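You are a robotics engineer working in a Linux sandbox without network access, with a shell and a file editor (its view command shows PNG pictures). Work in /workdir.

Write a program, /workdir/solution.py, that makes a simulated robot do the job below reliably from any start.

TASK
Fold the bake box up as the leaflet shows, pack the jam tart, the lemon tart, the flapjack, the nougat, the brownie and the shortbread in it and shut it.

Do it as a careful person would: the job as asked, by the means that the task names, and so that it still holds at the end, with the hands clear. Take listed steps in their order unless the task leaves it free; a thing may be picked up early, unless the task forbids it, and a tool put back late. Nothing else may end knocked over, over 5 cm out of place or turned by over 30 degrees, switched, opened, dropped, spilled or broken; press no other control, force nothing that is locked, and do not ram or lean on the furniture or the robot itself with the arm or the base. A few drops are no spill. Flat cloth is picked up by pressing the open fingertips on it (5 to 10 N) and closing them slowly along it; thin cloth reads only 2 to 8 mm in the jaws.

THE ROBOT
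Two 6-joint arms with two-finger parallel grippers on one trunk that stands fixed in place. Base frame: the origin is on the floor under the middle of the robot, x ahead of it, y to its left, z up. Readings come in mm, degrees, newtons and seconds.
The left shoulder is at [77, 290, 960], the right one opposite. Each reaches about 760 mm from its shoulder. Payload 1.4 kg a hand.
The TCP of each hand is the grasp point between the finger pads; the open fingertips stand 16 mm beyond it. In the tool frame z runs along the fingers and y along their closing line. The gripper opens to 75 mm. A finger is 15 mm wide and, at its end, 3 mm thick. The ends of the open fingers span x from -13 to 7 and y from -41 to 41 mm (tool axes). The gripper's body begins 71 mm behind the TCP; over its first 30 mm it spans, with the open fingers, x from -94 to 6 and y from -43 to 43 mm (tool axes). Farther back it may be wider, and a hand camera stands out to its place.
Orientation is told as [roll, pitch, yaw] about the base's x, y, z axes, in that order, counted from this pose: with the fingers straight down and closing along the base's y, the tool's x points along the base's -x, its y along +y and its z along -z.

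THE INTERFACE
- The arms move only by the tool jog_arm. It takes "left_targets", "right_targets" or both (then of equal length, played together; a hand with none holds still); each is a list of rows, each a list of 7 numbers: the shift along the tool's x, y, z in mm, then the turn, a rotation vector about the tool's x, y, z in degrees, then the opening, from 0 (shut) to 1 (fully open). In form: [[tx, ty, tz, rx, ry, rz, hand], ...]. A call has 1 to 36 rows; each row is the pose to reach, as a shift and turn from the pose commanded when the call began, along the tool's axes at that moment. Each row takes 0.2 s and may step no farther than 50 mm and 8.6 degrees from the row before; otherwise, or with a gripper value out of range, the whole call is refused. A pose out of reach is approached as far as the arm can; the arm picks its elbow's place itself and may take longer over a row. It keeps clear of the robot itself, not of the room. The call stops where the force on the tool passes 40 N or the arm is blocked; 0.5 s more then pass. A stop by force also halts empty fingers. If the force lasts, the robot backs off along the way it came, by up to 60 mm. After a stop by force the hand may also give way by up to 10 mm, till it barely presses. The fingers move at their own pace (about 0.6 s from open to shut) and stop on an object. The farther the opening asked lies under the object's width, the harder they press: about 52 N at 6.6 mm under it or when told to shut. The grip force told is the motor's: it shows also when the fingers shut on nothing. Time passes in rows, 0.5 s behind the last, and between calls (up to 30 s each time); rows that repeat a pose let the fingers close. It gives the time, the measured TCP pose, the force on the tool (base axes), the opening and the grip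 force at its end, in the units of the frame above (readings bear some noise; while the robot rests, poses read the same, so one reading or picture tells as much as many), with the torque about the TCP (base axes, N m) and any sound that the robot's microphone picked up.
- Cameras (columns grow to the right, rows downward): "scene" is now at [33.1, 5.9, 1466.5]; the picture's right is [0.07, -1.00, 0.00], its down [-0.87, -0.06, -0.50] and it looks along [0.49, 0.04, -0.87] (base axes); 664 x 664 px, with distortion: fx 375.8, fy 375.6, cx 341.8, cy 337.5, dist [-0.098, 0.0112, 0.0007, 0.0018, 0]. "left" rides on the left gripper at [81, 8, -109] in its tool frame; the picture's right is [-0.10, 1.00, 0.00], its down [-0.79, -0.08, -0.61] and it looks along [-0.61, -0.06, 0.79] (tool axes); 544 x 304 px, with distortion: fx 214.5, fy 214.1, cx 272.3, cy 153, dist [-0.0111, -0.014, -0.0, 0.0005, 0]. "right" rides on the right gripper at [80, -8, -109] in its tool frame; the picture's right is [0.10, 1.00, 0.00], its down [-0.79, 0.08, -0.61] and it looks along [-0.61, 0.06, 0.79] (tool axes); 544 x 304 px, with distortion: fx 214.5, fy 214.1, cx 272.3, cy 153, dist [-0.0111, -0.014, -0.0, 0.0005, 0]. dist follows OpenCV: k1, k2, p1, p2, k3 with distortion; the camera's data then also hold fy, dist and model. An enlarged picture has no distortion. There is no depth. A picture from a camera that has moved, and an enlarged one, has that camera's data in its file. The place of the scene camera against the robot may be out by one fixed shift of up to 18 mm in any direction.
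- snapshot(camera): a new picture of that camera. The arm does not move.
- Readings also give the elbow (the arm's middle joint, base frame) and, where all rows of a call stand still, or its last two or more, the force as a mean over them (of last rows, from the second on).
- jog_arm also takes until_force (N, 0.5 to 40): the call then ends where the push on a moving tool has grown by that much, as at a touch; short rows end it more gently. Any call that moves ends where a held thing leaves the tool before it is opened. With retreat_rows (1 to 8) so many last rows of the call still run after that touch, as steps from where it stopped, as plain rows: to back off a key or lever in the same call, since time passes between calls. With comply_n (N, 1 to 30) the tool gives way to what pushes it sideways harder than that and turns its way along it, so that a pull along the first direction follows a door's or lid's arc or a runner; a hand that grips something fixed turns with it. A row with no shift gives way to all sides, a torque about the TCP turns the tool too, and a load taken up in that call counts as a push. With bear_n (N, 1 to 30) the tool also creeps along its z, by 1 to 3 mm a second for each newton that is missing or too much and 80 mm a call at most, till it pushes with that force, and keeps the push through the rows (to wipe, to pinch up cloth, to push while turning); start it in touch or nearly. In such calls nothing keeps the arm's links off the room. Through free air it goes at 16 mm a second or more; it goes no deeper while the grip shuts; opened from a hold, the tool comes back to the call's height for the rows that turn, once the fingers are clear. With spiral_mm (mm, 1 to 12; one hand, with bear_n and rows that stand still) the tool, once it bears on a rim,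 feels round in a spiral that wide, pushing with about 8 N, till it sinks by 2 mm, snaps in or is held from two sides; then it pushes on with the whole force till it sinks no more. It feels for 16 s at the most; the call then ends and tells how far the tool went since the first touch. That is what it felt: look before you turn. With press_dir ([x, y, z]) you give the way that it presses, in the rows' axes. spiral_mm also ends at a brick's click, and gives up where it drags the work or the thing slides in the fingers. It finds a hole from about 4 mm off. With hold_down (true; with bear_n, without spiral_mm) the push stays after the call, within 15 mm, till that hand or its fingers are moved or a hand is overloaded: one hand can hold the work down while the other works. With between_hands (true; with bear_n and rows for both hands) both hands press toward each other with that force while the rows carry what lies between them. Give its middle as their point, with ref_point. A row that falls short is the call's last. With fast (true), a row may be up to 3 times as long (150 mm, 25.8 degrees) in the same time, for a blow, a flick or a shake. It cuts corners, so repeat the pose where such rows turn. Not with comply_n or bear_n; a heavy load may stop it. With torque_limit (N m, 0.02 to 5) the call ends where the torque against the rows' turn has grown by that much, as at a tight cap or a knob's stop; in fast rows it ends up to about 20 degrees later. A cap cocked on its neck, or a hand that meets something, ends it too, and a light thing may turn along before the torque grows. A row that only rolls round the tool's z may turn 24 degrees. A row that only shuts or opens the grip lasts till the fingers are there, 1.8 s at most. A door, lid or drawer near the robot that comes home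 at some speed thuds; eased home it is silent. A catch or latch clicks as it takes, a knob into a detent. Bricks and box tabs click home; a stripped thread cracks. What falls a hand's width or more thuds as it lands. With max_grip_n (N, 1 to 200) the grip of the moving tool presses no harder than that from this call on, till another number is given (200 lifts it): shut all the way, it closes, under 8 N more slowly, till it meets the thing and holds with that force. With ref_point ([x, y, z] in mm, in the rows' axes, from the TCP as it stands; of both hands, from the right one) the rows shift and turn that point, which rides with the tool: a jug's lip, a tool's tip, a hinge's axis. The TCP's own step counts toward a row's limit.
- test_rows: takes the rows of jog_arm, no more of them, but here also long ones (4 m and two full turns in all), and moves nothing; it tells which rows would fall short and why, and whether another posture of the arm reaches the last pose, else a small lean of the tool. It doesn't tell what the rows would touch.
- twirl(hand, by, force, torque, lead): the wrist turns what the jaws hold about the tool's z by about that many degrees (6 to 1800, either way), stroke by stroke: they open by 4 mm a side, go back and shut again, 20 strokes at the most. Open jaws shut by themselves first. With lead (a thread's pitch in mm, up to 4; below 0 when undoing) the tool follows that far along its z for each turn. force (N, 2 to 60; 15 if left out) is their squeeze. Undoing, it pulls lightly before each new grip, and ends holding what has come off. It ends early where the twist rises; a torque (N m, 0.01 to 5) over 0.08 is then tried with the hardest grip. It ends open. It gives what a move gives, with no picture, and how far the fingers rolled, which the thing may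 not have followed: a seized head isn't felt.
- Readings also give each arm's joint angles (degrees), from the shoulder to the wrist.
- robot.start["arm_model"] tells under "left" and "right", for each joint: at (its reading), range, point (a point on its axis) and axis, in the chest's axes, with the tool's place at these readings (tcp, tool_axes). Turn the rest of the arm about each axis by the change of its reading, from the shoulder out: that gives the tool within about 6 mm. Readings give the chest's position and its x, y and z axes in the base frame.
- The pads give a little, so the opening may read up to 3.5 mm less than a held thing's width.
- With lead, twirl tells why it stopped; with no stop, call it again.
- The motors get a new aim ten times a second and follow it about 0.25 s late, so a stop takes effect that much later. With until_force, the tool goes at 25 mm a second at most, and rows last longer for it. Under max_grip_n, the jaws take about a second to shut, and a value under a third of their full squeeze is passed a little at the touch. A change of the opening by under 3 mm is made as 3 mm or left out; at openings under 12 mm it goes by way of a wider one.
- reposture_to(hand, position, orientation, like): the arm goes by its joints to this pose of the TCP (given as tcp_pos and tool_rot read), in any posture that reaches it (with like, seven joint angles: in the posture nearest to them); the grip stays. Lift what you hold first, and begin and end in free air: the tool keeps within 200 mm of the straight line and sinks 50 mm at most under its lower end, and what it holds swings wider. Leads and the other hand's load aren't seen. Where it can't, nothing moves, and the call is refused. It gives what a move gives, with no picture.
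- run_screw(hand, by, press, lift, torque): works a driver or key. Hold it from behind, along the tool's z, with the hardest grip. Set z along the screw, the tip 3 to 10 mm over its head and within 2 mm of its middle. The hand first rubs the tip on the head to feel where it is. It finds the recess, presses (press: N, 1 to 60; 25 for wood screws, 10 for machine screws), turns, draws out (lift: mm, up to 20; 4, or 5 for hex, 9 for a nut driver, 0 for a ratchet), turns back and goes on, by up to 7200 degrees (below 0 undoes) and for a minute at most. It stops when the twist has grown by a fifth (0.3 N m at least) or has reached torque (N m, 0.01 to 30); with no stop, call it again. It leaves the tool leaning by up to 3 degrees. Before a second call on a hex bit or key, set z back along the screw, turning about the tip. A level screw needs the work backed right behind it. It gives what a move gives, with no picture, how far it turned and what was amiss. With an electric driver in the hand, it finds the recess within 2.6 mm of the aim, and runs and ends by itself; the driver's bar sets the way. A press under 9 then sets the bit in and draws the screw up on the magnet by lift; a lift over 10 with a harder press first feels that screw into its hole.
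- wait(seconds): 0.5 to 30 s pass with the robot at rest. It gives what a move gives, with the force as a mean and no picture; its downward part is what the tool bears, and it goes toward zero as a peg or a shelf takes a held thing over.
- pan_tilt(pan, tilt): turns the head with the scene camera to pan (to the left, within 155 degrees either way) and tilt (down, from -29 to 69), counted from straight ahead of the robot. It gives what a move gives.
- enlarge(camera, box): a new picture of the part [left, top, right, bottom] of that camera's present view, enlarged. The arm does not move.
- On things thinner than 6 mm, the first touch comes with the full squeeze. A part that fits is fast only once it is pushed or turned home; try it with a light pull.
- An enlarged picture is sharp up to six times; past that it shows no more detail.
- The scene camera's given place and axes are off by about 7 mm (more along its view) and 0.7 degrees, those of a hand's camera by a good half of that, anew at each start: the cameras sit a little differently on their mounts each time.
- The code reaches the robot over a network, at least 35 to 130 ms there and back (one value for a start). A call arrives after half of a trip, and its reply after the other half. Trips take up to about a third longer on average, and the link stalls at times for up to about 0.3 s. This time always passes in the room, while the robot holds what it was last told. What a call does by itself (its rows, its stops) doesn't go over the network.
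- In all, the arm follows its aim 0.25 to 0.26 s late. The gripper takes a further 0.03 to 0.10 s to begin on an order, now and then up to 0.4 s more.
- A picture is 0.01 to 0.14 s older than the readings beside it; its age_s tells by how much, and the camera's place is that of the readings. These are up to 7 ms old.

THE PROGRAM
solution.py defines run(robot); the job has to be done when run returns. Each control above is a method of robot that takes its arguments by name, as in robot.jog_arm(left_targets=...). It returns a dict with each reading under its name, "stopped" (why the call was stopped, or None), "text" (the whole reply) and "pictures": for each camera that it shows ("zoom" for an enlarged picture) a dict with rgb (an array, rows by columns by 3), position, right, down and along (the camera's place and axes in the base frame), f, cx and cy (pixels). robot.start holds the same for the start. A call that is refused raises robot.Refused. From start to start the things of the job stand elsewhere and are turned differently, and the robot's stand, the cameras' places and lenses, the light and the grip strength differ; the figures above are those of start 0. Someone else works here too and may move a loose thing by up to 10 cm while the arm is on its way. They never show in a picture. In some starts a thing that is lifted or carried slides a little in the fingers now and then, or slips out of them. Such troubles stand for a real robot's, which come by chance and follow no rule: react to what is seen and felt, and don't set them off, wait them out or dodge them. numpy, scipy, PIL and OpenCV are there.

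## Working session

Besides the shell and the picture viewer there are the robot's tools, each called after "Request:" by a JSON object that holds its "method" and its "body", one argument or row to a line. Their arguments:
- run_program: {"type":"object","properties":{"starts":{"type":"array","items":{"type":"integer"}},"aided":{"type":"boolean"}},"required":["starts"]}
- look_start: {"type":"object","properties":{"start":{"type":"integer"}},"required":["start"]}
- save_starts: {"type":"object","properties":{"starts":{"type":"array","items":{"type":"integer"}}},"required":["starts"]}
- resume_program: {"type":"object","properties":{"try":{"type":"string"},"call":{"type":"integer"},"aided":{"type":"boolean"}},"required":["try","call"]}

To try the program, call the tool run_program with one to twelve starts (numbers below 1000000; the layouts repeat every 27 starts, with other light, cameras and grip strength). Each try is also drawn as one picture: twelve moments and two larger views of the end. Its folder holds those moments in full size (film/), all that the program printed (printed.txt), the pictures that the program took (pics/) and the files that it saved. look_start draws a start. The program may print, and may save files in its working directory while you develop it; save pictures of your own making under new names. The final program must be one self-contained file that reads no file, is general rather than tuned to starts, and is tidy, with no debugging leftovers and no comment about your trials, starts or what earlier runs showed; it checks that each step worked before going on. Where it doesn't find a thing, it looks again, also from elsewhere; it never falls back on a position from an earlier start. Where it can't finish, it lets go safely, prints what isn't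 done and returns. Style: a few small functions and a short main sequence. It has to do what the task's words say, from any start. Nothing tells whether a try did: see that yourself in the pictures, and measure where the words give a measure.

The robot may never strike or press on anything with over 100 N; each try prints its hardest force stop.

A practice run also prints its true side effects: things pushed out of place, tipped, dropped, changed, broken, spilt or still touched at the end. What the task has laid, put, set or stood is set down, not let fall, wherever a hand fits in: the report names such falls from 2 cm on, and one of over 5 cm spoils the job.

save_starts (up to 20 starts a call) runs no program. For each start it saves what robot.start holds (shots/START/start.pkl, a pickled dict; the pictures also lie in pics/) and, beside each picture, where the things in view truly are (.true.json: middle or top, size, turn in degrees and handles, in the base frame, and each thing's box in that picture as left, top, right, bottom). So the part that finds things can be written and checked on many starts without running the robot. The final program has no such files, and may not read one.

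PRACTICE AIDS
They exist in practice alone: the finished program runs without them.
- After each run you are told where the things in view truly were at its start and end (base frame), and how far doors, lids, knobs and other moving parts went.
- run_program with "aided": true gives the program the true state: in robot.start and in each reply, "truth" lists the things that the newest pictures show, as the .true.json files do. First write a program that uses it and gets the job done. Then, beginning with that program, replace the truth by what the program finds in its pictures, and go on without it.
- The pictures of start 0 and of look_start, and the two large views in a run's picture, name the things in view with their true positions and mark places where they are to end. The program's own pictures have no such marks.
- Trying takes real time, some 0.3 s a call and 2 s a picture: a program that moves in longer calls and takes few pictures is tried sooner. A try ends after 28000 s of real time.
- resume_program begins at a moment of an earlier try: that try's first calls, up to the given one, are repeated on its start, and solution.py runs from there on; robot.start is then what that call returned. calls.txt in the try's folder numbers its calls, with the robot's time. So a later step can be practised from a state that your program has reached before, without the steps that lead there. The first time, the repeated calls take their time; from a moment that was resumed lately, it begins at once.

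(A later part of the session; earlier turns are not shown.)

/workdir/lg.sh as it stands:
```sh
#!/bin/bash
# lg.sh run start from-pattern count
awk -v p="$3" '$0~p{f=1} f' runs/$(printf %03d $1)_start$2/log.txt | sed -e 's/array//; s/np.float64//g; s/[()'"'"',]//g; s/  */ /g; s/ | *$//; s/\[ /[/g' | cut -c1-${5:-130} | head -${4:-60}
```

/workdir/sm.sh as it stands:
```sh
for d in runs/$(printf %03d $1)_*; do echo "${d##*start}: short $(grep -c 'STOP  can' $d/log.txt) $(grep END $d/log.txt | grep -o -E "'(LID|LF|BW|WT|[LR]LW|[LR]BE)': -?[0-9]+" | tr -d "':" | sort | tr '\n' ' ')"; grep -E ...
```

Request:
{"method": "run_program", "body": {
  "starts": [189,190,191,192,193,194,195,196,197,198,199,200],
  "aided": true
}}

```text
start 189: the program ran to its end; ended at 1840 s after 823 calls; force stops 0; side effects: none; picture: runs/084_start189/film.png
truly, at the start (base frame, mm): bake box middle [484.0, 207.0, 741.0], turned -30.0 degrees; jam tart middle [346.0, -189.0, 752.0], turned -56.0 degrees; bake box inside top [485.0, 208.0, 743.0], turned -30.0 degrees; lemon tart middle [382.0, -256.0, 752.0], turned -68.0 degrees; flapjack middle [412.0, -153.0, 753.0], turned -57.0 degrees; nougat middle [448.0, -220.0, 754.0], turned -64.0 degrees; brownie middle [478.0, -117.0, 754.0], turned -53.0 degrees; shortbread middle [514.0, -184.0, 752.0], turned -66.0 degrees; baking tray middle [430.0, -187.0, 744.0], turned -61.0 degrees; bake box left front ear middle [333.0, 176.0, 741.0], turned to -0.0 degrees (shut 90.0, open 0.0); bake box inner wall middle [406.0, 74.0, 741.0], turned to 0.0 degrees (shut 90.0, open 0.0); bake box wall top middle [420.0, 97.0, 741.0], turned to -0.0 degrees (shut 90.0, open 0.0); bake box front wall middle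 [433.0, 120.0, 741.0], turned to -0.0 degrees (shut 90.0, open 0.0); bake box left side middle [384.0, 265.0, 741.0], turned to 0.0 degrees (shut 90.0, open 0.0); bake box right front ear middle [531.0, 60.0, 741.0], turned to -0.0 degrees (shut 90.0, open 0.0); bake box right side middle [583.0, 149.0, 741.0], turned to 0.0 degrees (shut 90.0, open 0.0)
truly, at the end (base frame, mm): bake box middle [382.0, 108.0, 741.0], turned 0.0 degrees; jam tart middle [329.0, 138.0, 751.0], turned -25.0 degrees; bake box inside top [382.0, 110.0, 743.0], turned 0.0 degrees; lemon tart middle [435.0, 140.0, 751.0], turned -52.0 degrees; flapjack middle [328.0, 84.0, 752.0], turned 90.0 degrees; nougat middle [381.0, 143.0, 753.0], turned 1.0 degrees; brownie middle [433.0, 85.0, 753.0], turned -84.0 degrees; shortbread middle [383.0, 74.0, 751.0], turned 0.0 degrees; baking tray middle [430.0, -187.0, 744.0], turned -61.0 degrees; bake box left back ear middle [316.0, 181.0, 765.0], turned to 89.4 degrees (shut 90.0, open 0.0); bake box back wall middle [381.0, 186.0, 765.0], turned to 87.5 degrees (shut 90.0, open 0.0); bake box right back ear middle [446.0, 182.0, 765.0], turned to 89.4 degrees (shut 90.0, open 0.0)
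truly, parts that move: bake box left front ear turns from 90 (shut) to 0 (open) degrees: -0 at the start, -33 to 156.1 on the way, 89.6 at the end; bake box inner wall turns from 90 (shut) to 0 (open) degrees: 0 at the start, 0 to 106 on the way, 99.5 at the end; bake box wall top turns from 90 (shut) to 0 (open) degrees: -0 at the start, -0 to 97.3 on the way, 79.5 at the end; bake box front wall turns from 90 (shut) to 0 (open) degrees: -0 at the start, -0 to 90.5 on the way, 89.5 at the end; bake box left side turns from 90 (shut) to 0 (open) degrees: 0 at the start, 0 to 147.9 on the way, 89.4 at the end; bake box right front ear turns from 90 (shut) to 0 (open) degrees: -0 at the start, -30.5 to 132.1 on the way, 89.6 at the end; bake box right side turns from 90 (shut) to 0 (open) degrees: 0 at the start, 0 to 149.2 on the way, 89.5 at the end; bake box left back ear turns from 90 (shut) to 0 (open) degrees: 0 at the start, -32.9 to 147.4 on the way, 89.4 at the end

start 190: the program ran to its end; ended at 2126 s after 906 calls; force stops 2, the hardest at 40 N; side effects: none; picture: runs/084_start190/film.png
truly, at the start (base frame, mm): bake box middle [486.0, 248.0, 741.0], turned -9.0 degrees; jam tart middle [431.0, -115.0, 752.0], turned -65.0 degrees; bake box inside top [486.0, 250.0, 743.0], turned -9.0 degrees; lemon tart middle [457.0, -186.0, 752.0], turned -77.0 degrees; flapjack middle [501.0, -89.0, 753.0], turned -66.0 degrees; nougat middle [528.0, -160.0, 754.0], turned -73.0 degrees; brownie middle [571.0, -63.0, 754.0], turned -62.0 degrees; shortbread middle [598.0, -134.0, 752.0], turned -75.0 degrees; bake box left front ear middle [356.0, 166.0, 741.0], turned to -0.0 degrees (shut 90.0, open 0.0); bake box inner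 wall middle [461.0, 97.0, 741.0], turned to 0.0 degrees (shut 90.0, open 0.0); bake box wall top middle [465.0, 123.0, 741.0], turned to -0.0 degrees (shut 90.0, open 0.0); bake box front wall middle [470.0, 149.0, 741.0], turned to -0.0 degrees (shut 90.0, open 0.0); bake box left side middle [372.0, 267.0, 741.0], turned to 0.0 degrees (shut 90.0, open 0.0); bake box left back ear middle [388.0, 365.0, 741.0], turned to 0.0 degrees (shut 90.0, open 0.0); bake box right front ear middle [583.0, 129.0, 741.0], turned to -0.0 degrees (shut 90.0, open 0.0); bake box back wall middle [502.0, 347.0, 741.0], turned to -0.0 degrees (shut 90.0, open 0.0)
truly, at the end (base frame, mm): bake box middle [376.0, 125.0, 741.0], turned 2.0 degrees; jam tart middle [325.0, 153.0, 751.0], turned -17.0 degrees; bake box inside top [375.0, 127.0, 743.0], turned 2.0 degrees; lemon tart middle [432.0, 159.0, 751.0], turned -59.0 degrees; flapjack middle [324.0, 99.0, 752.0], turned 91.0 degrees; nougat middle [376.0, 159.0, 753.0], turned 1.0 degrees; brownie middle [431.0, 102.0, 753.0], turned -87.0 degrees; shortbread middle [380.0, 106.0, 751.0], turned 1.0 degrees; bake box left back ear middle [308.0, 197.0, 765.0], turned to 89.4 degrees (shut 90.0, open 0.0); bake box back wall middle [373.0, 203.0, 765.0], turned to 87.5 degrees (shut 90.0, open 0.0); bake box right back ear middle [438.0, 201.0, 765.0], turned to 89.4 degrees (shut 90.0, open 0.0); bake box left lid wing middle [289.0, 127.0, 767.0], turned to 90.6 degrees (shut 90.0, open 0.0); bake box lid middle [375.0, 133.0, 785.0], turned to 95.2 degrees (shut 90.0, open 0.0); bake box left side middle [284.0, 122.0, 765.0], turned to 90.1 degrees (shut 90.0, open 0.0)
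truly, parts that move: bake box left front ear turns from 90 (shut) to 0 (open) degrees: -0 at the start, -52.9 to 153 on the way, 89.6 at the end; bake box inner wall turns from 90 (shut) to 0 (open) degrees: 0 at the start, -0.4 to 102.7 on the way, 98.6 at the end; bake box wall top turns from 90 (shut) to 0 (open) degrees: -0 at the start, -0.1 to 98.1 on the way, 80.5 at the end; bake box front wall turns from 90 (shut) to 0 (open) degrees: -0 at the start, -2.1 to 90.5 on the way, 89.5 at the end; bake box left side turns from 90 (shut) to 0 (open) degrees: 0 at the start, 0 to 155.9 on the way, 90.1 at the end; bake box left back ear turns from 90 (shut) to 0 (open) degrees: 0 at the start, -53.3 to 157.3 on the way, 89.4 at the end; bake box right front ear turns from 90 (shut) to 0 (open) degrees: -0 at the start, -74.9 to 162.2 on the way, 89.6 at the end; bake box back wall turns from 90 (shut) to 0 (open) degrees: -0 at the start, -0.9 to 90.6 on the way, 87.5 at the end

start 191: the program ran to its end; ended at 1741 s after 794 calls; force stops 0; side effects: none; picture: runs/084_start191/film.png
truly, at the start (base frame, mm): bake box middle [393.0, 192.0, 741.0], turned 7.0 degrees; jam tart middle [399.0, -97.0, 752.0], turned -138.0 degrees; bake box inside top [392.0, 194.0, 743.0], turned 7.0 degrees; lemon tart middle [339.0, -143.0, 752.0], turned -150.0 degrees; flapjack middle [444.0, -157.0, 753.0], turned -139.0 degrees; nougat middle [384.0, -203.0, 754.0], turned -146.0 degrees; brownie middle [489.0, -217.0, 754.0], turned -135.0 degrees; shortbread middle [429.0, -263.0, 752.0], turned -148.0 degrees; bake box left front ear middle [291.0, 77.0, 741.0], turned to -0.0 degrees (shut 90.0, open 0.0); bake box front wall middle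 [405.0, 92.0, 741.0], turned to -0.0 degrees (shut 90.0, open 0.0); bake box wall top middle [408.0, 66.0, 741.0], turned to -0.0 degrees (shut 90.0, open 0.0); baking tray middle [414.0, -180.0, 744.0], turned -143.0 degrees; bake box inner wall middle [411.0, 40.0, 741.0], turned to 0.0 degrees (shut 90.0, open 0.0); bake box left side middle [278.0, 178.0, 741.0], turned to 0.0 degrees (shut 90.0, open 0.0); bake box right front ear middle [519.0, 104.0, 741.0], turned to -0.0 degrees (shut 90.0, open 0.0); bake box left back ear middle [267.0, 277.0, 741.0], turned to 0.0 degrees (shut 90.0, open 0.0)
truly, at the end (base frame, mm): bake box middle [376.0, 98.0, 741.0], turned -13.0 degrees; bake box inside top [376.0, 100.0, 743.0], turned -13.0 degrees; lemon tart middle [432.0, 117.0, 751.0], turned -116.0 degrees; flapjack middle [325.0, 83.0, 752.0], turned -103.0 degrees; nougat middle [390.0, 127.0, 753.0], turned -102.0 degrees; brownie middle [421.0, 61.0, 753.0], turned 168.0 degrees; shortbread middle [374.0, 75.0, 751.0], turned -13.0 degrees; bake box left back ear middle [328.0, 184.0, 765.0], turned to 89.5 degrees (shut 90.0, open 0.0); baking tray middle [414.0, -180.0, 744.0], turned -143.0 degrees; bake box back wall middle [393.0, 173.0, 765.0], turned to 89.4 degrees (shut 90.0, open 0.0); bake box left lid wing middle [292.0, 120.0, 767.0], turned to 90.5 degrees (shut 90.0, open 0.0); bake box left side middle [287.0, 118.0, 765.0], turned to 89.5 degrees (shut 90.0, open 0.0)
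truly, parts that move: bake box left front ear turns from 90 (shut) to 0 (open) degrees: -0 at the start, -24.1 to 154.1 on the way, 89.6 at the end; bake box front wall turns from 90 (shut) to 0 (open) degrees: -0 at the start, -0 to 90.6 on the way, 89.5 at the end; bake box wall top turns from 90 (shut) to 0 (open) degrees: -0 at the start, -0.1 to 94.2 on the way, 80.9 at the end; bake box inner wall turns from 90 (shut) to 0 (open) degrees: 0 at the start, -0.6 to 107.2 on the way, 98.1 at the end; bake box left side turns from 90 (shut) to 0 (open) degrees: 0 at the start, 0 to 144.8 on the way, 89.5 at the end; bake box right front ear turns from 90 (shut) to 0 (open) degrees: -0 at the start, -28 to 137.5 on the way, 89.6 at the end; bake box left back ear turns from 90 (shut) to 0 (open) degrees: 0 at the start, -24.1 to 149.6 on the way, 89.5 at the end; bake box left lid wing turns from 90 (shut) to 0 (open) degrees: 0 at the start, 0 to 154.9 on the way, 90.5 at the end

start 192: the program ran to its end; ended at 1884 s after 843 calls; force stops 0; side effects: none; picture: runs/084_start192/film.png
truly, at the start (base frame, mm): bake box middle [417.0, 239.0, 741.0], turned -98.0 degrees; jam tart middle [296.0, -145.0, 752.0], turned -26.0 degrees; bake box inside top [418.0, 239.0, 743.0], turned -98.0 degrees; lemon tart middle [361.0, -185.0, 752.0], turned -38.0 degrees; flapjack middle [335.0, -81.0, 753.0], turned -27.0 degrees; nougat middle [400.0, -121.0, 754.0], turned -34.0 degrees; brownie middle [374.0, -17.0, 754.0], turned -23.0 degrees; shortbread middle [439.0, -57.0, 752.0], turned -36.0 degrees; baking tray middle [367.0, -101.0, 744.0], turned -31.0 degrees; bake box right front ear middle [299.0, 139.0, 741.0], turned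 to -0.0 degrees (shut 90.0, open 0.0); bake box right side middle [401.0, 125.0, 741.0], turned to 0.0 degrees (shut 90.0, open 0.0); bake box inner wall middle [264.0, 260.0, 741.0], turned to 0.0 degrees (shut 90.0, open 0.0); bake box wall top middle [291.0, 257.0, 741.0], turned to -0.0 degrees (shut 90.0, open 0.0); bake box front wall middle [317.0, 253.0, 741.0], turned to -0.0 degrees (shut 90.0, open 0.0); bake box right back ear middle [499.0, 112.0, 741.0], turned to 0.0 degrees (shut 90.0, open 0.0); bake box left front ear middle [331.0, 367.0, 741.0], turned to -0.0 degrees (shut 90.0, open 0.0)
truly, at the end (base frame, mm): bake box middle [408.0, 217.0, 741.0], turned 12.0 degrees; bake box inside top [407.0, 219.0, 743.0], turned 12.0 degrees; lemon tart middle [451.0, 257.0, 751.0], turned 168.0 degrees; brownie middle [465.0, 204.0, 753.0], turned 12.0 degrees; shortbread middle [421.0, 194.0, 751.0], turned 102.0 degrees; bake box left back ear middle [329.0, 275.0, 765.0], turned to 90.6 degrees (shut 90.0, open 0.0); bake box back wall middle [391.0, 293.0, 765.0], turned to 87.6 degrees (shut 90.0, open 0.0); bake box right back ear middle [456.0, 303.0, 765.0], turned to 89.4 degrees (shut 90.0, open 0.0); bake box left lid wing middle [321.0, 203.0, 767.0], turned to 89.1 degrees (shut 90.0, open 0.0); bake box lid middle [406.0, 224.0, 785.0], turned to 95.0 degrees (shut 90.0, open 0.0); bake box left side middle [318.0, 198.0, 765.0], turned to 89.9 degrees (shut 90.0, open 0.0); baking tray middle [367.0, -101.0, 744.0], turned -31.0 degrees; bake box right lid wing middle [491.0, 240.0, 767.0], turned to 92.6 degrees (shut 90.0, open 0.0); bake box right side middle [497.0, 237.0, 765.0], turned to 89.7 degrees (shut 90.0, open 0.0)
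truly, parts that move: bake box right front ear turns from 90 (shut) to 0 (open) degrees: -0 at the start, -47.5 to 156.3 on the way, 89.6 at the end; bake box right side turns from 90 (shut) to 0 (open) degrees: 0 at the start, 0 to 151.6 on the way, 89.7 at the end; bake box inner wall turns from 90 (shut) to 0 (open) degrees: 0 at the start, 0 to 106.2 on the way, 99.1 at the end; bake box wall top turns from 90 (shut) to 0 (open) degrees: -0 at the start, -0 to 97.3 on the way, 79.9 at the end; bake box front wall turns from 90 (shut) to 0 (open) degrees: -0 at the start, -0.1 to 90.5 on the way, 89.5 at the end; bake box right back ear turns from 90 (shut) to 0 (open) degrees: 0 at the start, -47.4 to 153.6 on the way, 89.4 at the end; bake box left front ear turns from 90 (shut) to 0 (open) degrees: -0 at the start, -69.8 to 141.3 on the way, 89.6 at the end; bake box left side turns from 90 (shut) to 0 (open) degrees: 0 at the start, 0 to 158.4 on the way, 89.9 at the end

start 193: the program ran to its end; ended at 224 s after 109 calls; force stops 0; side effects: none; picture: runs/084_start193/film.png
truly, at the start (base frame, mm): bake box middle [462.0, 114.0, 741.0], turned -40.0 degrees; jam tart middle [435.0, -348.0, 752.0], turned 24.0 degrees; bake box inside top [463.0, 115.0, 743.0], turned -40.0 degrees; lemon tart middle [506.0, -323.0, 752.0], turned 12.0 degrees; flapjack middle [410.0, -277.0, 753.0], turned 23.0 degrees; nougat middle [482.0, -252.0, 754.0], turned 16.0 degrees; brownie middle [385.0, -206.0, 754.0], turned 27.0 degrees; shortbread middle [457.0, -181.0, 752.0], turned 14.0 degrees; bake box left front ear middle [308.0, 109.0, 741.0], turned to -0.0 degrees (shut 90.0, open 0.0); bake box inner wall middle [364.0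, -4.0, 741.0], turned to 0.0 degrees (shut 90.0, open 0.0); baking tray middle [446.0, -264.0, 744.0], turned 19.0 degrees; bake box wall top middle [381.0, 16.0, 741.0], turned to -0.0 degrees (shut 90.0, open 0.0); bake box front wall middle [398.0, 37.0, 741.0], turned to -0.0 degrees (shut 90.0, open 0.0); bake box left side middle [373.0, 188.0, 741.0], turned to 0.0 degrees (shut 90.0, open 0.0); bake box right front ear middle [485.0, -38.0, 741.0], turned to -0.0 degrees (shut 90.0, open 0.0); bake box right side middle [550.0, 40.0, 741.0], turned to 0.0 degrees (shut 90.0, open 0.0)
truly, at the end (base frame, mm): bake box middle [524.0, 256.0, 742.0], turned -43.0 degrees; jam tart middle [435.0, -348.0, 752.0], turned 24.0 degrees; bake box inside top [526.0, 258.0, 743.0], turned -43.0 degrees; lemon tart middle [506.0, -323.0, 752.0], turned 12.0 degrees; flapjack middle [410.0, -277.0, 753.0], turned 23.0 degrees; nougat middle [482.0, -252.0, 754.0], turned 16.0 degrees; brownie middle [385.0, -206.0, 754.0], turned 27.0 degrees; shortbread middle [457.0, -181.0, 752.0], turned 14.0 degrees; bake box left side middle [440.0, 335.0, 742.0], turned to 0.0 degrees (shut 90.0, open 0.0); bake box left front ear middle [370.0, 260.0, 742.0], turned to 0.0 degrees (shut 90.0, open 0.0); bake box left back ear middle [508.0, 408.0, 742.0], turned to 0.0 degrees (shut 90.0, open 0.0); baking tray middle [446.0, -264.0, 744.0], turned 19.0 degrees; bake box left lid wing middle [583.0, 473.0, 742.0], turned to 0.0 degrees (shut 90.0, open 0.0)
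truly, parts that move: bake box left front ear turns from 90 (shut) to 0 (open) degrees: -0 at the start, -0 to -0 on the way, 0 at the end; bake box inner wall turns from 90 (shut) to 0 (open) degrees: 0 at the start, 0 to 0 on the way, -0 at the end; bake box wall top turns from 90 (shut) to 0 (open) degrees: -0 at the start, -0 to -0 on the way, -0 at the end; bake box front wall turns from 90 (shut) to 0 (open) degrees: -0 at the start, -0 to -0 on the way, 0 at the end; bake box left side turns from 90 (shut) to 0 (open) degrees: 0 at the start, 0 to 0 on the way, 0 at the end; bake box right front ear turns from 90 (shut) to 0 (open) degrees: -0 at the start, -0 to -0 on the way, 0 at the end; bake box right side turns from 90 (shut) to 0 (open) degrees: 0 at the start, 0 to 0 on the way, 0 at the end; bake box left back ear turns from 90 (shut) to 0 (open) degrees: 0 at the start, 0 to 0 on the way, 0 at the end
Not done from this step on: fold flap left side (no hand reaches the box there)

start 194: the program ran to its end; ended at 2142 s after 936 calls; force stops 0; side effects: none; picture: runs/084_start194/film.png
truly, at the start (base frame, mm): bake box middle [499.0, 241.0, 741.0], turned -39.0 degrees; jam tart middle [486.0, -157.0, 752.0], turned -21.0 degrees; bake box inside top [500.0, 243.0, 743.0], turned -39.0 degrees; lemon tart middle [555.0, -190.0, 752.0], turned -33.0 degrees; flapjack middle [520.0, -89.0, 753.0], turned -22.0 degrees; nougat middle [588.0, -123.0, 754.0], turned -29.0 degrees; brownie middle [553.0, -22.0, 754.0], turned -18.0 degrees; shortbread middle [621.0, -56.0, 752.0], turned -31.0 degrees; bake box inner wall middle [402.0, 122.0, 741.0], turned to 0.0 degrees (shut 90.0, open 0.0); bake box wall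 top middle [419.0, 143.0, 741.0], turned to -0.0 degrees (shut 90.0, open 0.0); bake box front wall middle [436.0, 164.0, 741.0], turned to -0.0 degrees (shut 90.0, open 0.0); bake box left front ear middle [345.0, 234.0, 741.0], turned to -0.0 degrees (shut 90.0, open 0.0); bake box right front ear middle [524.0, 89.0, 741.0], turned to -0.0 degrees (shut 90.0, open 0.0); bake box left side middle [409.0, 314.0, 741.0], turned to 0.0 degrees (shut 90.0, open 0.0); bake box right side middle [588.0, 169.0, 741.0], turned to 0.0 degrees (shut 90.0, open 0.0); baking tray middle [554.0, -106.0, 744.0], turned -26.0 degrees
truly, at the end (base frame, mm): bake box middle [387.0, 69.0, 741.0], turned -2.0 degrees; jam tart middle [338.0, 100.0, 751.0], turned -9.0 degrees; bake box inside top [387.0, 70.0, 743.0], turned -2.0 degrees; lemon tart middle [446.0, 100.0, 751.0], turned -22.0 degrees; flapjack middle [336.0, 45.0, 752.0], turned -93.0 degrees; nougat middle [393.0, 100.0, 753.0], turned -92.0 degrees; brownie middle [442.0, 41.0, 753.0], turned -92.0 degrees; shortbread middle [389.0, 48.0, 751.0], turned -4.0 degrees; bake box left back ear middle [325.0, 145.0, 765.0], turned to 89.5 degrees (shut 90.0, open 0.0)
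truly, parts that move: bake box inner wall turns from 90 (shut) to 0 (open) degrees: 0 at the start, -1.5 to 106.2 on the way, 99.3 at the end; bake box wall top turns from 90 (shut) to 0 (open) degrees: -0 at the start, -0.1 to 98.3 on the way, 79.7 at the end; bake box front wall turns from 90 (shut) to 0 (open) degrees: -0 at the start, -0.1 to 90.7 on the way, 89.5 at the end; bake box left front ear turns from 90 (shut) to 0 (open) degrees: -0 at the start, -28.4 to 144.8 on the way, 89.6 at the end; bake box right front ear turns from 90 (shut) to 0 (open) degrees: -0 at the start, -27.2 to 136.5 on the way, 89.6 at the end; bake box left side turns from 90 (shut) to 0 (open) degrees: 0 at the start, 0 to 146.8 on the way, 90 at the end; bake box right side turns from 90 (shut) to 0 (open) degrees: 0 at the start, 0 to 145.9 on the way, 89.2 at the end; bake box left back ear turns from 90 (shut) to 0 (open) degrees: 0 at the start, -28.3 to 150.9 on the way, 89.5 at the end

start 195: the program ran to its end; ended at 1760 s after 782 calls; force stops 0; side effects: none; picture: runs/084_start195/film.png
truly, at the start (base frame, mm): bake box middle [559.0, 244.0, 741.0], turned 32.0 degrees; jam tart middle [459.0, -244.0, 752.0], turned -14.0 degrees; bake box inside top [558.0, 246.0, 743.0], turned 32.0 degrees; lemon tart middle [531.0, -269.0, 752.0], turned -26.0 degrees; flapjack middle [484.0, -174.0, 753.0], turned -15.0 degrees; nougat middle [555.0, -199.0, 754.0], turned -22.0 degrees; brownie middle [508.0, -103.0, 754.0], turned -11.0 degrees; shortbread middle [580.0, -128.0, 752.0], turned -24.0 degrees; bake box left side middle [462.0, 183.0, 741.0], turned to 0.0 degrees (shut 90.0, open 0.0); bake box left front ear middle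 [517.0, 96.0, 741.0], turned to -0.0 degrees (shut 90.0, open 0.0); bake box left back ear middle [409.0, 267.0, 741.0], turned to 0.0 degrees (shut 90.0, open 0.0); bake box left lid wing middle [364.0, 356.0, 741.0], turned to 0.0 degrees (shut 90.0, open 0.0); bake box front wall middle [613.0, 160.0, 741.0], turned to -0.0 degrees (shut 90.0, open 0.0); bake box back wall middle [505.0, 329.0, 741.0], turned to -0.0 degrees (shut 90.0, open 0.0); bake box wall top middle [627.0, 137.0, 741.0], turned to -0.0 degrees (shut 90.0, open 0.0); bake box inner wall middle [641.0, 115.0, 741.0], turned to 0.0 degrees (shut 90.0, open 0.0)
truly, at the end (base frame, mm): bake box middle [423.0, 90.0, 741.0], turned 8.0 degrees; jam tart middle [370.0, 113.0, 751.0], turned 8.0 degrees; bake box inside top [423.0, 91.0, 743.0], turned 8.0 degrees; lemon tart middle [478.0, 128.0, 751.0], turned -3.0 degrees; flapjack middle [378.0, 58.0, 752.0], turned -83.0 degrees; nougat middle [424.0, 121.0, 753.0], turned -83.0 degrees; brownie middle [481.0, 70.0, 753.0], turned -82.0 degrees; shortbread middle [429.0, 65.0, 751.0], turned 6.0 degrees; bake box left back ear middle [349.0, 154.0, 765.0], turned to 89.5 degrees (shut 90.0, open 0.0); bake box back wall middle [413.0, 166.0, 765.0], turned to 89.2 degrees (shut 90.0, open 0.0); baking tray middle [521.0, -186.0, 744.0], turned -19.0 degrees
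truly, parts that move: bake box left side turns from 90 (shut) to 0 (open) degrees: 0 at the start, 0 to 153.5 on the way, 90.2 at the end; bake box left front ear turns from 90 (shut) to 0 (open) degrees: -0 at the start, -45.8 to 154.1 on the way, 89.6 at the end; bake box left back ear turns from 90 (shut) to 0 (open) degrees: 0 at the start, -46.2 to 151.7 on the way, 89.5 at the end; bake box left lid wing turns from 90 (shut) to 0 (open) degrees: 0 at the start, 0 to 159.8 on the way, 93.9 at the end; bake box front wall turns from 90 (shut) to 0 (open) degrees: -0 at the start, -0.4 to 90.6 on the way, 89.5 at the end; bake box back wall turns from 90 (shut) to 0 (open) degrees: -0 at the start, -0.9 to 90.5 on the way, 89.2 at the end; bake box wall top turns from 90 (shut) to 0 (open) degrees: -0 at the start, -0 to 91.4 on the way, 79.1 at the end; bake box inner wall turns from 90 (shut) to 0 (open) degrees: 0 at the start, -0.2 to 106.1 on the way, 99.9 at the end

start 196: the program ran to its end; ended at 1708 s after 759 calls; force stops 0; side effects: none; picture: runs/084_start196/film.png
truly, at the start (base frame, mm): bake box middle [506.0, 220.0, 741.0], turned 11.0 degrees; jam tart middle [516.0, -231.0, 752.0], turned -14.0 degrees; bake box inside top [505.0, 221.0, 743.0], turned 11.0 degrees; lemon tart middle [588.0, -256.0, 752.0], turned -26.0 degrees; flapjack middle [541.0, -160.0, 753.0], turned -15.0 degrees; nougat middle [613.0, -186.0, 754.0], turned -22.0 degrees; brownie middle [566.0, -90.0, 754.0], turned -11.0 degrees; shortbread middle [638.0, -115.0, 752.0], turned -24.0 degrees; bake box left front ear middle [413.0, 97.0, 741.0], turned to -0.0 degrees (shut 90.0, open 0.0); bake box left side middle [393.0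, 197.0, 741.0], turned to 0.0 degrees (shut 90.0, open 0.0); bake box left back ear middle [374.0, 295.0, 741.0], turned to 0.0 degrees (shut 90.0, open 0.0); bake box front wall middle [525.0, 121.0, 741.0], turned to -0.0 degrees (shut 90.0, open 0.0); bake box wall top middle [530.0, 95.0, 741.0], turned to -0.0 degrees (shut 90.0, open 0.0); bake box inner wall middle [535.0, 69.0, 741.0], turned to 0.0 degrees (shut 90.0, open 0.0); bake box back wall middle [486.0, 318.0, 741.0], turned to -0.0 degrees (shut 90.0, open 0.0); bake box left lid wing middle [365.0, 394.0, 741.0], turned to 0.0 degrees (shut 90.0, open 0.0)
truly, at the end (base frame, mm): bake box middle [401.0, 86.0, 741.0], turned 0.0 degrees; jam tart middle [353.0, 116.0, 751.0], turned 0.0 degrees; bake box inside top [401.0, 87.0, 743.0], turned 0.0 degrees; lemon tart middle [458.0, 116.0, 751.0], turned -12.0 degrees; flapjack middle [349.0, 61.0, 752.0], turned -90.0 degrees; nougat middle [406.0, 117.0, 753.0], turned -90.0 degrees; brownie middle [455.0, 60.0, 753.0], turned 1.0 degrees; shortbread middle [401.0, 66.0, 751.0], turned -2.0 degrees; bake box left back ear middle [336.0, 159.0, 765.0], turned to 89.4 degrees (shut 90.0, open 0.0); bake box back wall middle [400.0, 163.0, 765.0], turned to 87.5 degrees (shut 90.0, open 0.0)
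truly, parts that move: bake box left front ear turns from 90 (shut) to 0 (open) degrees: -0 at the start, -70.6 to 149.5 on the way, 89.6 at the end; bake box left side turns from 90 (shut) to 0 (open) degrees: 0 at the start, 0 to 158.5 on the way, 90.1 at the end; bake box left back ear turns from 90 (shut) to 0 (open) degrees: 0 at the start, -70.6 to 151.3 on the way, 89.4 at the end; bake box front wall turns from 90 (shut) to 0 (open) degrees: -0 at the start, -0.1 to 90.6 on the way, 89.5 at the end; bake box wall top turns from 90 (shut) to 0 (open) degrees: -0 at the start, -0.1 to 97.5 on the way, 79.3 at the end; bake box inner wall turns from 90 (shut) to 0 (open) degrees: 0 at the start, 0 to 106 on the way, 99.7 at the end; bake box back wall turns from 90 (shut) to 0 (open) degrees: -0 at the start, -8.1 to 90.6 on the way, 87.5 at the end; bake box left lid wing turns from 90 (shut) to 0 (open) degrees: 0 at the start, 0 to 156.6 on the way, 91.6 at the end

start 197: the program ran to its end; ended at 1906 s after 812 calls; force stops 0; side effects: none; picture: runs/084_start197/film.png
truly, at the start (base frame, mm): bake box middle [478.0, 137.0, 741.0], turned -43.0 degrees; jam tart middle [523.0, -313.0, 752.0], turned 38.0 degrees; bake box inside top [479.0, 139.0, 743.0], turned -43.0 degrees; lemon tart middle [587.0, -271.0, 752.0], turned 26.0 degrees; flapjack middle [483.0, -250.0, 753.0], turned 37.0 degrees; nougat middle [547.0, -208.0, 754.0], turned 30.0 degrees; brownie middle [442.0, -187.0, 754.0], turned 41.0 degrees; shortbread middle [506.0, -145.0, 752.0], turned 28.0 degrees; bake box left front ear middle [324.0, 141.0, 741.0], turned to -0.0 degrees (shut 90.0, open 0.0); bake box inner wall middle [373.0, 25.0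, 741.0], turned to 0.0 degrees (shut 90.0, open 0.0); bake box wall top middle [391.0, 44.0, 741.0], turned to -0.0 degrees (shut 90.0, open 0.0); bake box front wall middle [409.0, 64.0, 741.0], turned to -0.0 degrees (shut 90.0, open 0.0); bake box left side middle [393.0, 216.0, 741.0], turned to 0.0 degrees (shut 90.0, open 0.0); baking tray middle [515.0, -229.0, 744.0], turned 33.0 degrees; bake box right front ear middle [492.0, -16.0, 741.0], turned to -0.0 degrees (shut 90.0, open 0.0); bake box right side middle [562.0, 59.0, 741.0], turned to 0.0 degrees (shut 90.0, open 0.0)
truly, at the end (base frame, mm): bake box middle [431.0, 63.0, 741.0], turned -5.0 degrees; jam tart middle [384.0, 96.0, 751.0], turned 46.0 degrees; bake box inside top [432.0, 65.0, 743.0], turned -5.0 degrees; lemon tart middle [491.0, 90.0, 751.0], turned 35.0 degrees; flapjack middle [377.0, 41.0, 752.0], turned 85.0 degrees; nougat middle [434.0, 94.0, 753.0], turned 175.0 degrees; brownie middle [481.0, 33.0, 753.0], turned -5.0 degrees; shortbread middle [429.0, 41.0, 751.0], turned 174.0 degrees; baking tray middle [515.0, -229.0, 744.0], turned 33.0 degrees
truly, parts that move: bake box left front ear turns from 90 (shut) to 0 (open) degrees: -0 at the start, -24.6 to 155.6 on the way, 89.6 at the end; bake box inner wall turns from 90 (shut) to 0 (open) degrees: 0 at the start, -0.3 to 106.7 on the way, 99 at the end; bake box wall top turns from 90 (shut) to 0 (open) degrees: -0 at the start, -0 to 98.4 on the way, 80 at the end; bake box front wall turns from 90 (shut) to 0 (open) degrees: -0 at the start, -0.3 to 90.5 on the way, 89.5 at the end; bake box left side turns from 90 (shut) to 0 (open) degrees: 0 at the start, 0 to 144.9 on the way, 89.4 at the end; bake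 box right front ear turns from 90 (shut) to 0 (open) degrees: -0 at the start, -66.8 to 136.3 on the way, 89.6 at the end; bake box right side turns from 90 (shut) to 0 (open) degrees: 0 at the start, 0 to 157.3 on the way, 90.5 at the end; bake box left back ear turns from 90 (shut) to 0 (open) degrees: 0 at the start, -24.6 to 146 on the way, 89.5 at the end

start 198: the program ran to its end; ended at 1747 s after 773 calls; force stops 0; side effects: none; picture: runs/084_start198/film.png
truly, at the start (base frame, mm): bake box middle [374.0, 188.0, 741.0], turned -71.0 degrees; jam tart middle [424.0, -38.0, 752.0], turned -85.0 degrees; bake box inside top [376.0, 189.0, 743.0], turned -71.0 degrees; lemon tart middle [424.0, -114.0, 752.0], turned -97.0 degrees; flapjack middle [499.0, -38.0, 753.0], turned -86.0 degrees; nougat middle [499.0, -114.0, 754.0], turned -93.0 degrees; brownie middle [574.0, -37.0, 754.0], turned -82.0 degrees; shortbread middle [574.0, -113.0, 752.0], turned -95.0 degrees; bake box front wall middle [279.0, 156.0, 741.0], turned to -0.0 degrees (shut 90.0, open 0.0); bake box wall top middle [254.0, 148.0, 741.0], turned to -0.0 degrees (shut 90.0, open 0.0); bake box right front ear middle [314.0, 46.0, 741.0], turned to -0.0 degrees (shut 90.0, open 0.0); bake box inner wall middle [228.0, 139.0, 741.0], turned to -0.0 degrees (shut 90.0, open 0.0); bake box right side middle [411.0, 79.0, 741.0], turned to 0.0 degrees (shut 90.0, open 0.0); bake box left front ear middle [240.0, 264.0, 741.0], turned to -0.0 degrees (shut 90.0, open 0.0); bake box left side middle [337.0, 297.0, 741.0], turned to 0.0 degrees (shut 90.0, open 0.0); bake box back wall middle [469.0, 220.0, 741.0], turned to -0.0 degrees (shut 90.0, open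 0.0)
truly, at the end (base frame, mm): bake box middle [339.0, 119.0, 741.0], turned 2.0 degrees; jam tart middle [288.0, 146.0, 751.0], turned -70.0 degrees; bake box inside top [339.0, 121.0, 743.0], turned 2.0 degrees; lemon tart middle [391.0, 153.0, 751.0], turned -80.0 degrees; flapjack middle [289.0, 94.0, 752.0], turned 1.0 degrees; nougat middle [340.0, 150.0, 753.0], turned 2.0 degrees; brownie middle [399.0, 96.0, 753.0], turned -86.0 degrees; shortbread middle [341.0, 100.0, 751.0], turned 2.0 degrees; bake box left back ear middle [271.0, 190.0, 765.0], turned to 89.4 degrees (shut 90.0, open 0.0); bake box back wall middle [336.0, 197.0, 765.0], turned to 87.5 degrees (shut 90.0, open 0.0); bake box right back ear middle [401.0, 195.0, 765.0], turned to 89.4 degrees (shut 90.0, open 0.0)
truly, parts that move: bake box front wall turns from 90 (shut) to 0 (open) degrees: -0 at the start, -0 to 90.5 on the way, 89.5 at the end; bake box wall top turns from 90 (shut) to 0 (open) degrees: -0 at the start, -0.1 to 97.3 on the way, 80 at the end; bake box right front ear turns from 90 (shut) to 0 (open) degrees: -0 at the start, -56.7 to 135.4 on the way, 89.6 at the end; bake box inner wall turns from 90 (shut) to 0 (open) degrees: -0 at the start, -0 to 108.2 on the way, 99 at the end; bake box right side turns from 90 (shut) to 0 (open) degrees: 0 at the start, 0 to 157.2 on the way, 90.1 at the end; bake box left front ear turns from 90 (shut) to 0 (open) degrees: -0 at the start, -27.9 to 125.7 on the way, 89.6 at the end; bake box left side turns from 90 (shut) to 0 (open) degrees: 0 at the start, 0 to 146.7 on the way, 90 at the end; bake box back wall turns from 90 (shut) to 0 (open) degrees: -0 at the start, -0.7 to 90.6 on the way, 87.5 at the end

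start 199: the program ran to its end; ended at 2061 s after 931 calls; force stops 1, the hardest at 40 N; side effects: none; picture: runs/084_start199/film.png
truly, at the start (base frame, mm): bake box middle [517.0, 205.0, 741.0], turned -11.0 degrees; jam tart middle [504.0, -238.0, 752.0], turned 111.0 degrees; bake box inside top [518.0, 207.0, 743.0], turned -11.0 degrees; lemon tart middle [482.0, -165.0, 752.0], turned 99.0 degrees; flapjack middle [432.0, -259.0, 753.0], turned 110.0 degrees; nougat middle [410.0, -187.0, 754.0], turned 103.0 degrees; brownie middle [360.0, -281.0, 754.0], turned 114.0 degrees; shortbread middle [338.0, -208.0, 752.0], turned 101.0 degrees; baking tray middle [421.0, -223.0, 744.0], turned 106.0 degrees; bake box left front ear middle [385.0, 126.0, 741.0], turned to -0.0 degrees (shut 90.0, open 0.0); bake box left side middle [404.0, 227.0, 741.0], turned to 0.0 degrees (shut 90.0, open 0.0); bake box inner wall middle [489.0, 54.0, 741.0], turned to 0.0 degrees (shut 90.0, open 0.0); bake box wall top middle [494.0, 80.0, 741.0], turned to -0.0 degrees (shut 90.0, open 0.0); bake box front wall middle [499.0, 107.0, 741.0], turned to -0.0 degrees (shut 90.0, open 0.0); bake box left back ear middle [423.0, 325.0, 741.0], turned to 0.0 degrees (shut 90.0, open 0.0); bake box right front ear middle [611.0, 84.0, 741.0], turned to -0.0 degrees (shut 90.0, open 0.0)
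truly, at the end (base frame, mm): bake box middle [414.0, 67.0, 741.0], turned -11.0 degrees; jam tart middle [370.0, 106.0, 751.0], turned 116.0 degrees; bake box inside top [415.0, 68.0, 743.0], turned -11.0 degrees; lemon tart middle [475.0, 85.0, 751.0], turned 102.0 degrees; flapjack middle [359.0, 51.0, 752.0], turned 78.0 degrees; nougat middle [421.0, 99.0, 753.0], turned 169.0 degrees; brownie middle [463.0, 31.0, 753.0], turned 78.0 degrees; shortbread middle [411.0, 40.0, 751.0], turned 169.0 degrees; baking tray middle [421.0, -223.0, 744.0], turned 106.0 degrees; bake box left back ear middle [364.0, 151.0, 765.0], turned to 89.5 degrees (shut 90.0, open 0.0)
truly, parts that move: bake box left front ear turns from 90 (shut) to 0 (open) degrees: -0 at the start, -24.9 to 155.6 on the way, 89.6 at the end; bake box left side turns from 90 (shut) to 0 (open) degrees: 0 at the start, 0 to 145.1 on the way, 88.7 at the end; bake box inner wall turns from 90 (shut) to 0 (open) degrees: 0 at the start, -2.2 to 105.8 on the way, 99.4 at the end; bake box wall top turns from 90 (shut) to 0 (open) degrees: -0 at the start, -0.1 to 98.4 on the way, 79.6 at the end; bake box front wall turns from 90 (shut) to 0 (open) degrees: -0 at the start, -0.4 to 90.7 on the way, 89.5 at the end; bake box left back ear turns from 90 (shut) to 0 (open) degrees: 0 at the start, -24.9 to 147.4 on the way, 89.5 at the end; bake box right front ear turns from 90 (shut) to 0 (open) degrees: -0 at the start, -29 to 140.2 on the way, 89.6 at the end; bake box left lid wing turns from 90 (shut) to 0 (open) degrees: 0 at the start, 0 to 152.8 on the way, 88.6 at the end

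start 200: the program ran to its end; ended at 1788 s after 763 calls; force stops 0; side effects: none; picture: runs/084_start200/film.png
truly, at the start (base frame, mm): bake box middle [394.0, 178.0, 741.0], turned -37.0 degrees; jam tart middle [528.0, -101.0, 752.0], turned -163.0 degrees; bake box inside top [395.0, 179.0, 743.0], turned -37.0 degrees; lemon tart middle [454.0, -116.0, 752.0], turned -175.0 degrees; flapjack middle [543.0, -174.0, 753.0], turned -164.0 degrees; nougat middle [469.0, -190.0, 754.0], turned -171.0 degrees; brownie middle [558.0, -248.0, 754.0], turned -160.0 degrees; shortbread middle [484.0, -263.0, 752.0], turned -173.0 degrees; bake box front wall middle [333.0, 98.0, 741.0], turned to -0.0 degrees (shut 90.0, open 0.0); bake box wall top middle [316.0, 77.0, 741.0], turned to -0.0 degrees (shut 90.0, open 0.0); bake box inner wall middle [300.0, 56.0, 741.0], turned to 0.0 degrees (shut 90.0, open 0.0); bake box left front ear middle [240.0, 167.0, 741.0], turned to -0.0 degrees (shut 90.0, open 0.0); baking tray middle [506.0, -182.0, 744.0], turned -168.0 degrees; bake box right front ear middle [423.0, 27.0, 741.0], turned to -0.0 degrees (shut 90.0, open 0.0); bake box left side middle [302.0, 248.0, 741.0], turned to 0.0 degrees (shut 90.0, open 0.0); bake box right side middle [485.0, 108.0, 741.0], turned to 0.0 degrees (shut 90.0, open 0.0)
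truly, at the end (base frame, mm): bake box middle [412.0, 73.0, 741.0], turned -3.0 degrees; jam tart middle [364.0, 104.0, 751.0], turned -154.0 degrees; bake box inside top [412.0, 75.0, 743.0], turned -3.0 degrees; lemon tart middle [470.0, 99.0, 751.0], turned -163.0 degrees; flapjack middle [359.0, 48.0, 752.0], turned -93.0 degrees; nougat middle [413.0, 107.0, 753.0], turned 177.0 degrees; brownie middle [466.0, 44.0, 753.0], turned 177.0 degrees; shortbread middle [412.0, 51.0, 751.0], turned -3.0 degrees; baking tray middle [506.0, -182.0, 744.0], turned -168.0 degrees; bake box left back ear middle [350.0, 149.0, 765.0], turned to 89.4 degrees (shut 90.0, open 0.0)
truly, parts that move: bake box front wall turns from 90 (shut) to 0 (open) degrees: -0 at the start, -0.1 to 90.5 on the way, 89.5 at the end; bake box wall top turns from 90 (shut) to 0 (open) degrees: -0 at the start, -0 to 97.3 on the way, 78.6 at the end; bake box inner wall turns from 90 (shut) to 0 (open) degrees: 0 at the start, -0.8 to 106.7 on the way, 100.3 at the end; bake box left front ear turns from 90 (shut) to 0 (open) degrees: -0 at the start, -27.9 to 153 on the way, 89.6 at the end; bake box right front ear turns from 90 (shut) to 0 (open) degrees: -0 at the start, -54.4 to 123.2 on the way, 89.6 at the end; bake box left side turns from 90 (shut) to 0 (open) degrees: 0 at the start, 0 to 146.5 on the way, 89.7 at the end; bake box right side turns from 90 (shut) to 0 (open) degrees: 0 at the start, 0 to 156.3 on the way, 91.2 at the end; bake box left back ear turns from 90 (shut) to 0 (open) degrees: 0 at the start, -27.9 to 148.4 on the way, 89.4 at the end
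```

```bash
cd /workdir && ./sm.sh 84; ./lg.sh 84 193 . 50 170
```

```text
189: short 0 BW 88 LBE 89 LF 84 LID 95 LLW 91 RBE 89 RLW 92 WT 80 
190: short 1 BW 88 LBE 89 LF 84 LID 95 LLW 91 RBE 89 RLW 91 WT 80 
174 #74 TROUBLE the left arm was stopped: stopped in row 14 (left hand): the force on the tool passed its limit at 40 N (the readings are from after t
1221 #493 TROUBLE the right arm was stopped: stopped in row 4 (right hand): the force on the tool passed its limit at 40 N (the readings are from afte
1702 #692 TROUBLE the fingers do not close on the pastry |   
191: short 0 BW 89 LBE 90 LF 87 LID 93 LLW 90 RBE 88 RLW 93 WT 81 
192: short 0 BW 88 LBE 91 LF 85 LID 95 LLW 89 RBE 89 RLW 93 WT 80 
1552 #662 TROUBLE the flapjack is not where it was |   
1613 #701 TROUBLE the fingers do not close on the pastry |   
193: short 0 BW 0 LBE 0 LF 0 LID 0 LLW 0 RBE 0 RLW 0 WT 0 
204 #89 TROUBLE no hand reaches the box there |   
209 #95 TROUBLE no hand reaches the box there |   
215 #101 TROUBLE no hand reaches the box there |   
220 #107 TROUBLE no hand reaches the box there |   
194: short 0 BW 89 LBE 90 LF 87 LID 93 LLW 89 RBE 90 RLW 92 WT 80 
1911 #806 TROUBLE the flapjack is not where it was |   
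195: short 0 BW 89 LBE 90 LF 87 LID 94 LLW 94 RBE 90 RLW 93 WT 79 
196: short 0 BW 88 LBE 89 LF 84 LID 95 LLW 92 RBE 91 RLW 90 WT 79 
197: short 0 BW 89 LBE 90 LF 87 LID 93 LLW 90 RBE 90 RLW 93 WT 80 
198: short 0 BW 88 LBE 89 LF 84 LID 95 LLW 90 RBE 89 RLW 92 WT 80 
199: short 4 BW 89 LBE 90 LF 86 LID 94 LLW 89 RBE 89 RLW 92 WT 80 
1953 #878 TROUBLE the left arm was stopped: stopped in row 13 (right hand): the force on the tool passed its limit at 40 N (the readings are from afte
200: short 0 BW 88 LBE 89 LF 85 LID 95 LLW 92 RBE 90 RLW 92 WT 79 
 0 #0 05:39 == get_ready | [462 114 -40 0] 
 63 #33 cal 8 rms 0.37
 76 #39 a0 0.99 [0 2 0]
 84 #43 a1 0.95 [1 4 0]
 91 #47 a2 0.97 [1 -2 0]
 91 #48 food3 sh[3 2 -4] no[4 1 -1] le[5 0 0] ja[4 0 0] fl[2 2 2] br[2 2 88]
 91 #48 05:42 == fold_flap left side 85
 91 #48 plan 8 -> 16 [-20. 20. 0.] left 180 180 -36
112 #52 slid | [442 135 -41 0] g 69.9 f 0
122 #58 s4 0.98 [0 0 0]
122 #58 plan 7 -> 20 [-40. -40. 0.] left 270 180 -36
137 #62 slid | [411 91 -40 0] g 68.9 f 0
146 #68 s5 0.98 [0 0 -1]
146 #68 plan 14 right 1 -20 0 None
165 #73 stroke 17.3/20.8 chord 62.1 | g 52.8 f 0
176 #79 s6 0.98 [0 0 0] LS=0
176 #79 plan 10 -> 21 [100. 180. 0.] left 90 0 -24
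195 #83 slid | [524 256 -43 0] g 68.9 f 0
204 #89 s7 0.98 [0 0 0]
204 #89 plan -14 left -1 -10 -30 None
204 #89 TROUBLE no hand reaches the box there
209 #95 s8 0.98 [0 0 0]
209 #95 05:44 == fold_flap left side 85
209 #95 plan -14 left -1 -10 -30 None
209 #95 TROUBLE no hand reaches the box there
215 #101 s9 0.98 [0 0 0]
215 #101 05:44 == fold_flap left side 85
215 #101 plan -14 left -1 -10 -30 None
215 #101 TROUBLE no hand reaches the box there
220 #107 s10 0.98 [0 0 0]
220 #107 05:44 == fold_flap left side 85
220 #107 plan -14 left -1 -10 -30 None
220 #107 TROUBLE no hand reaches the box there
224 #109 05:44 END cpu 43 {LFE: 0 IW: 0 WT: 0 FW: 0 LS: 0 RFE: 0 RS: 0 LBE: 0 LLW: 0 LID: 0 BW: 0 LF: 0 RLW: 0 RBE: 0}
```

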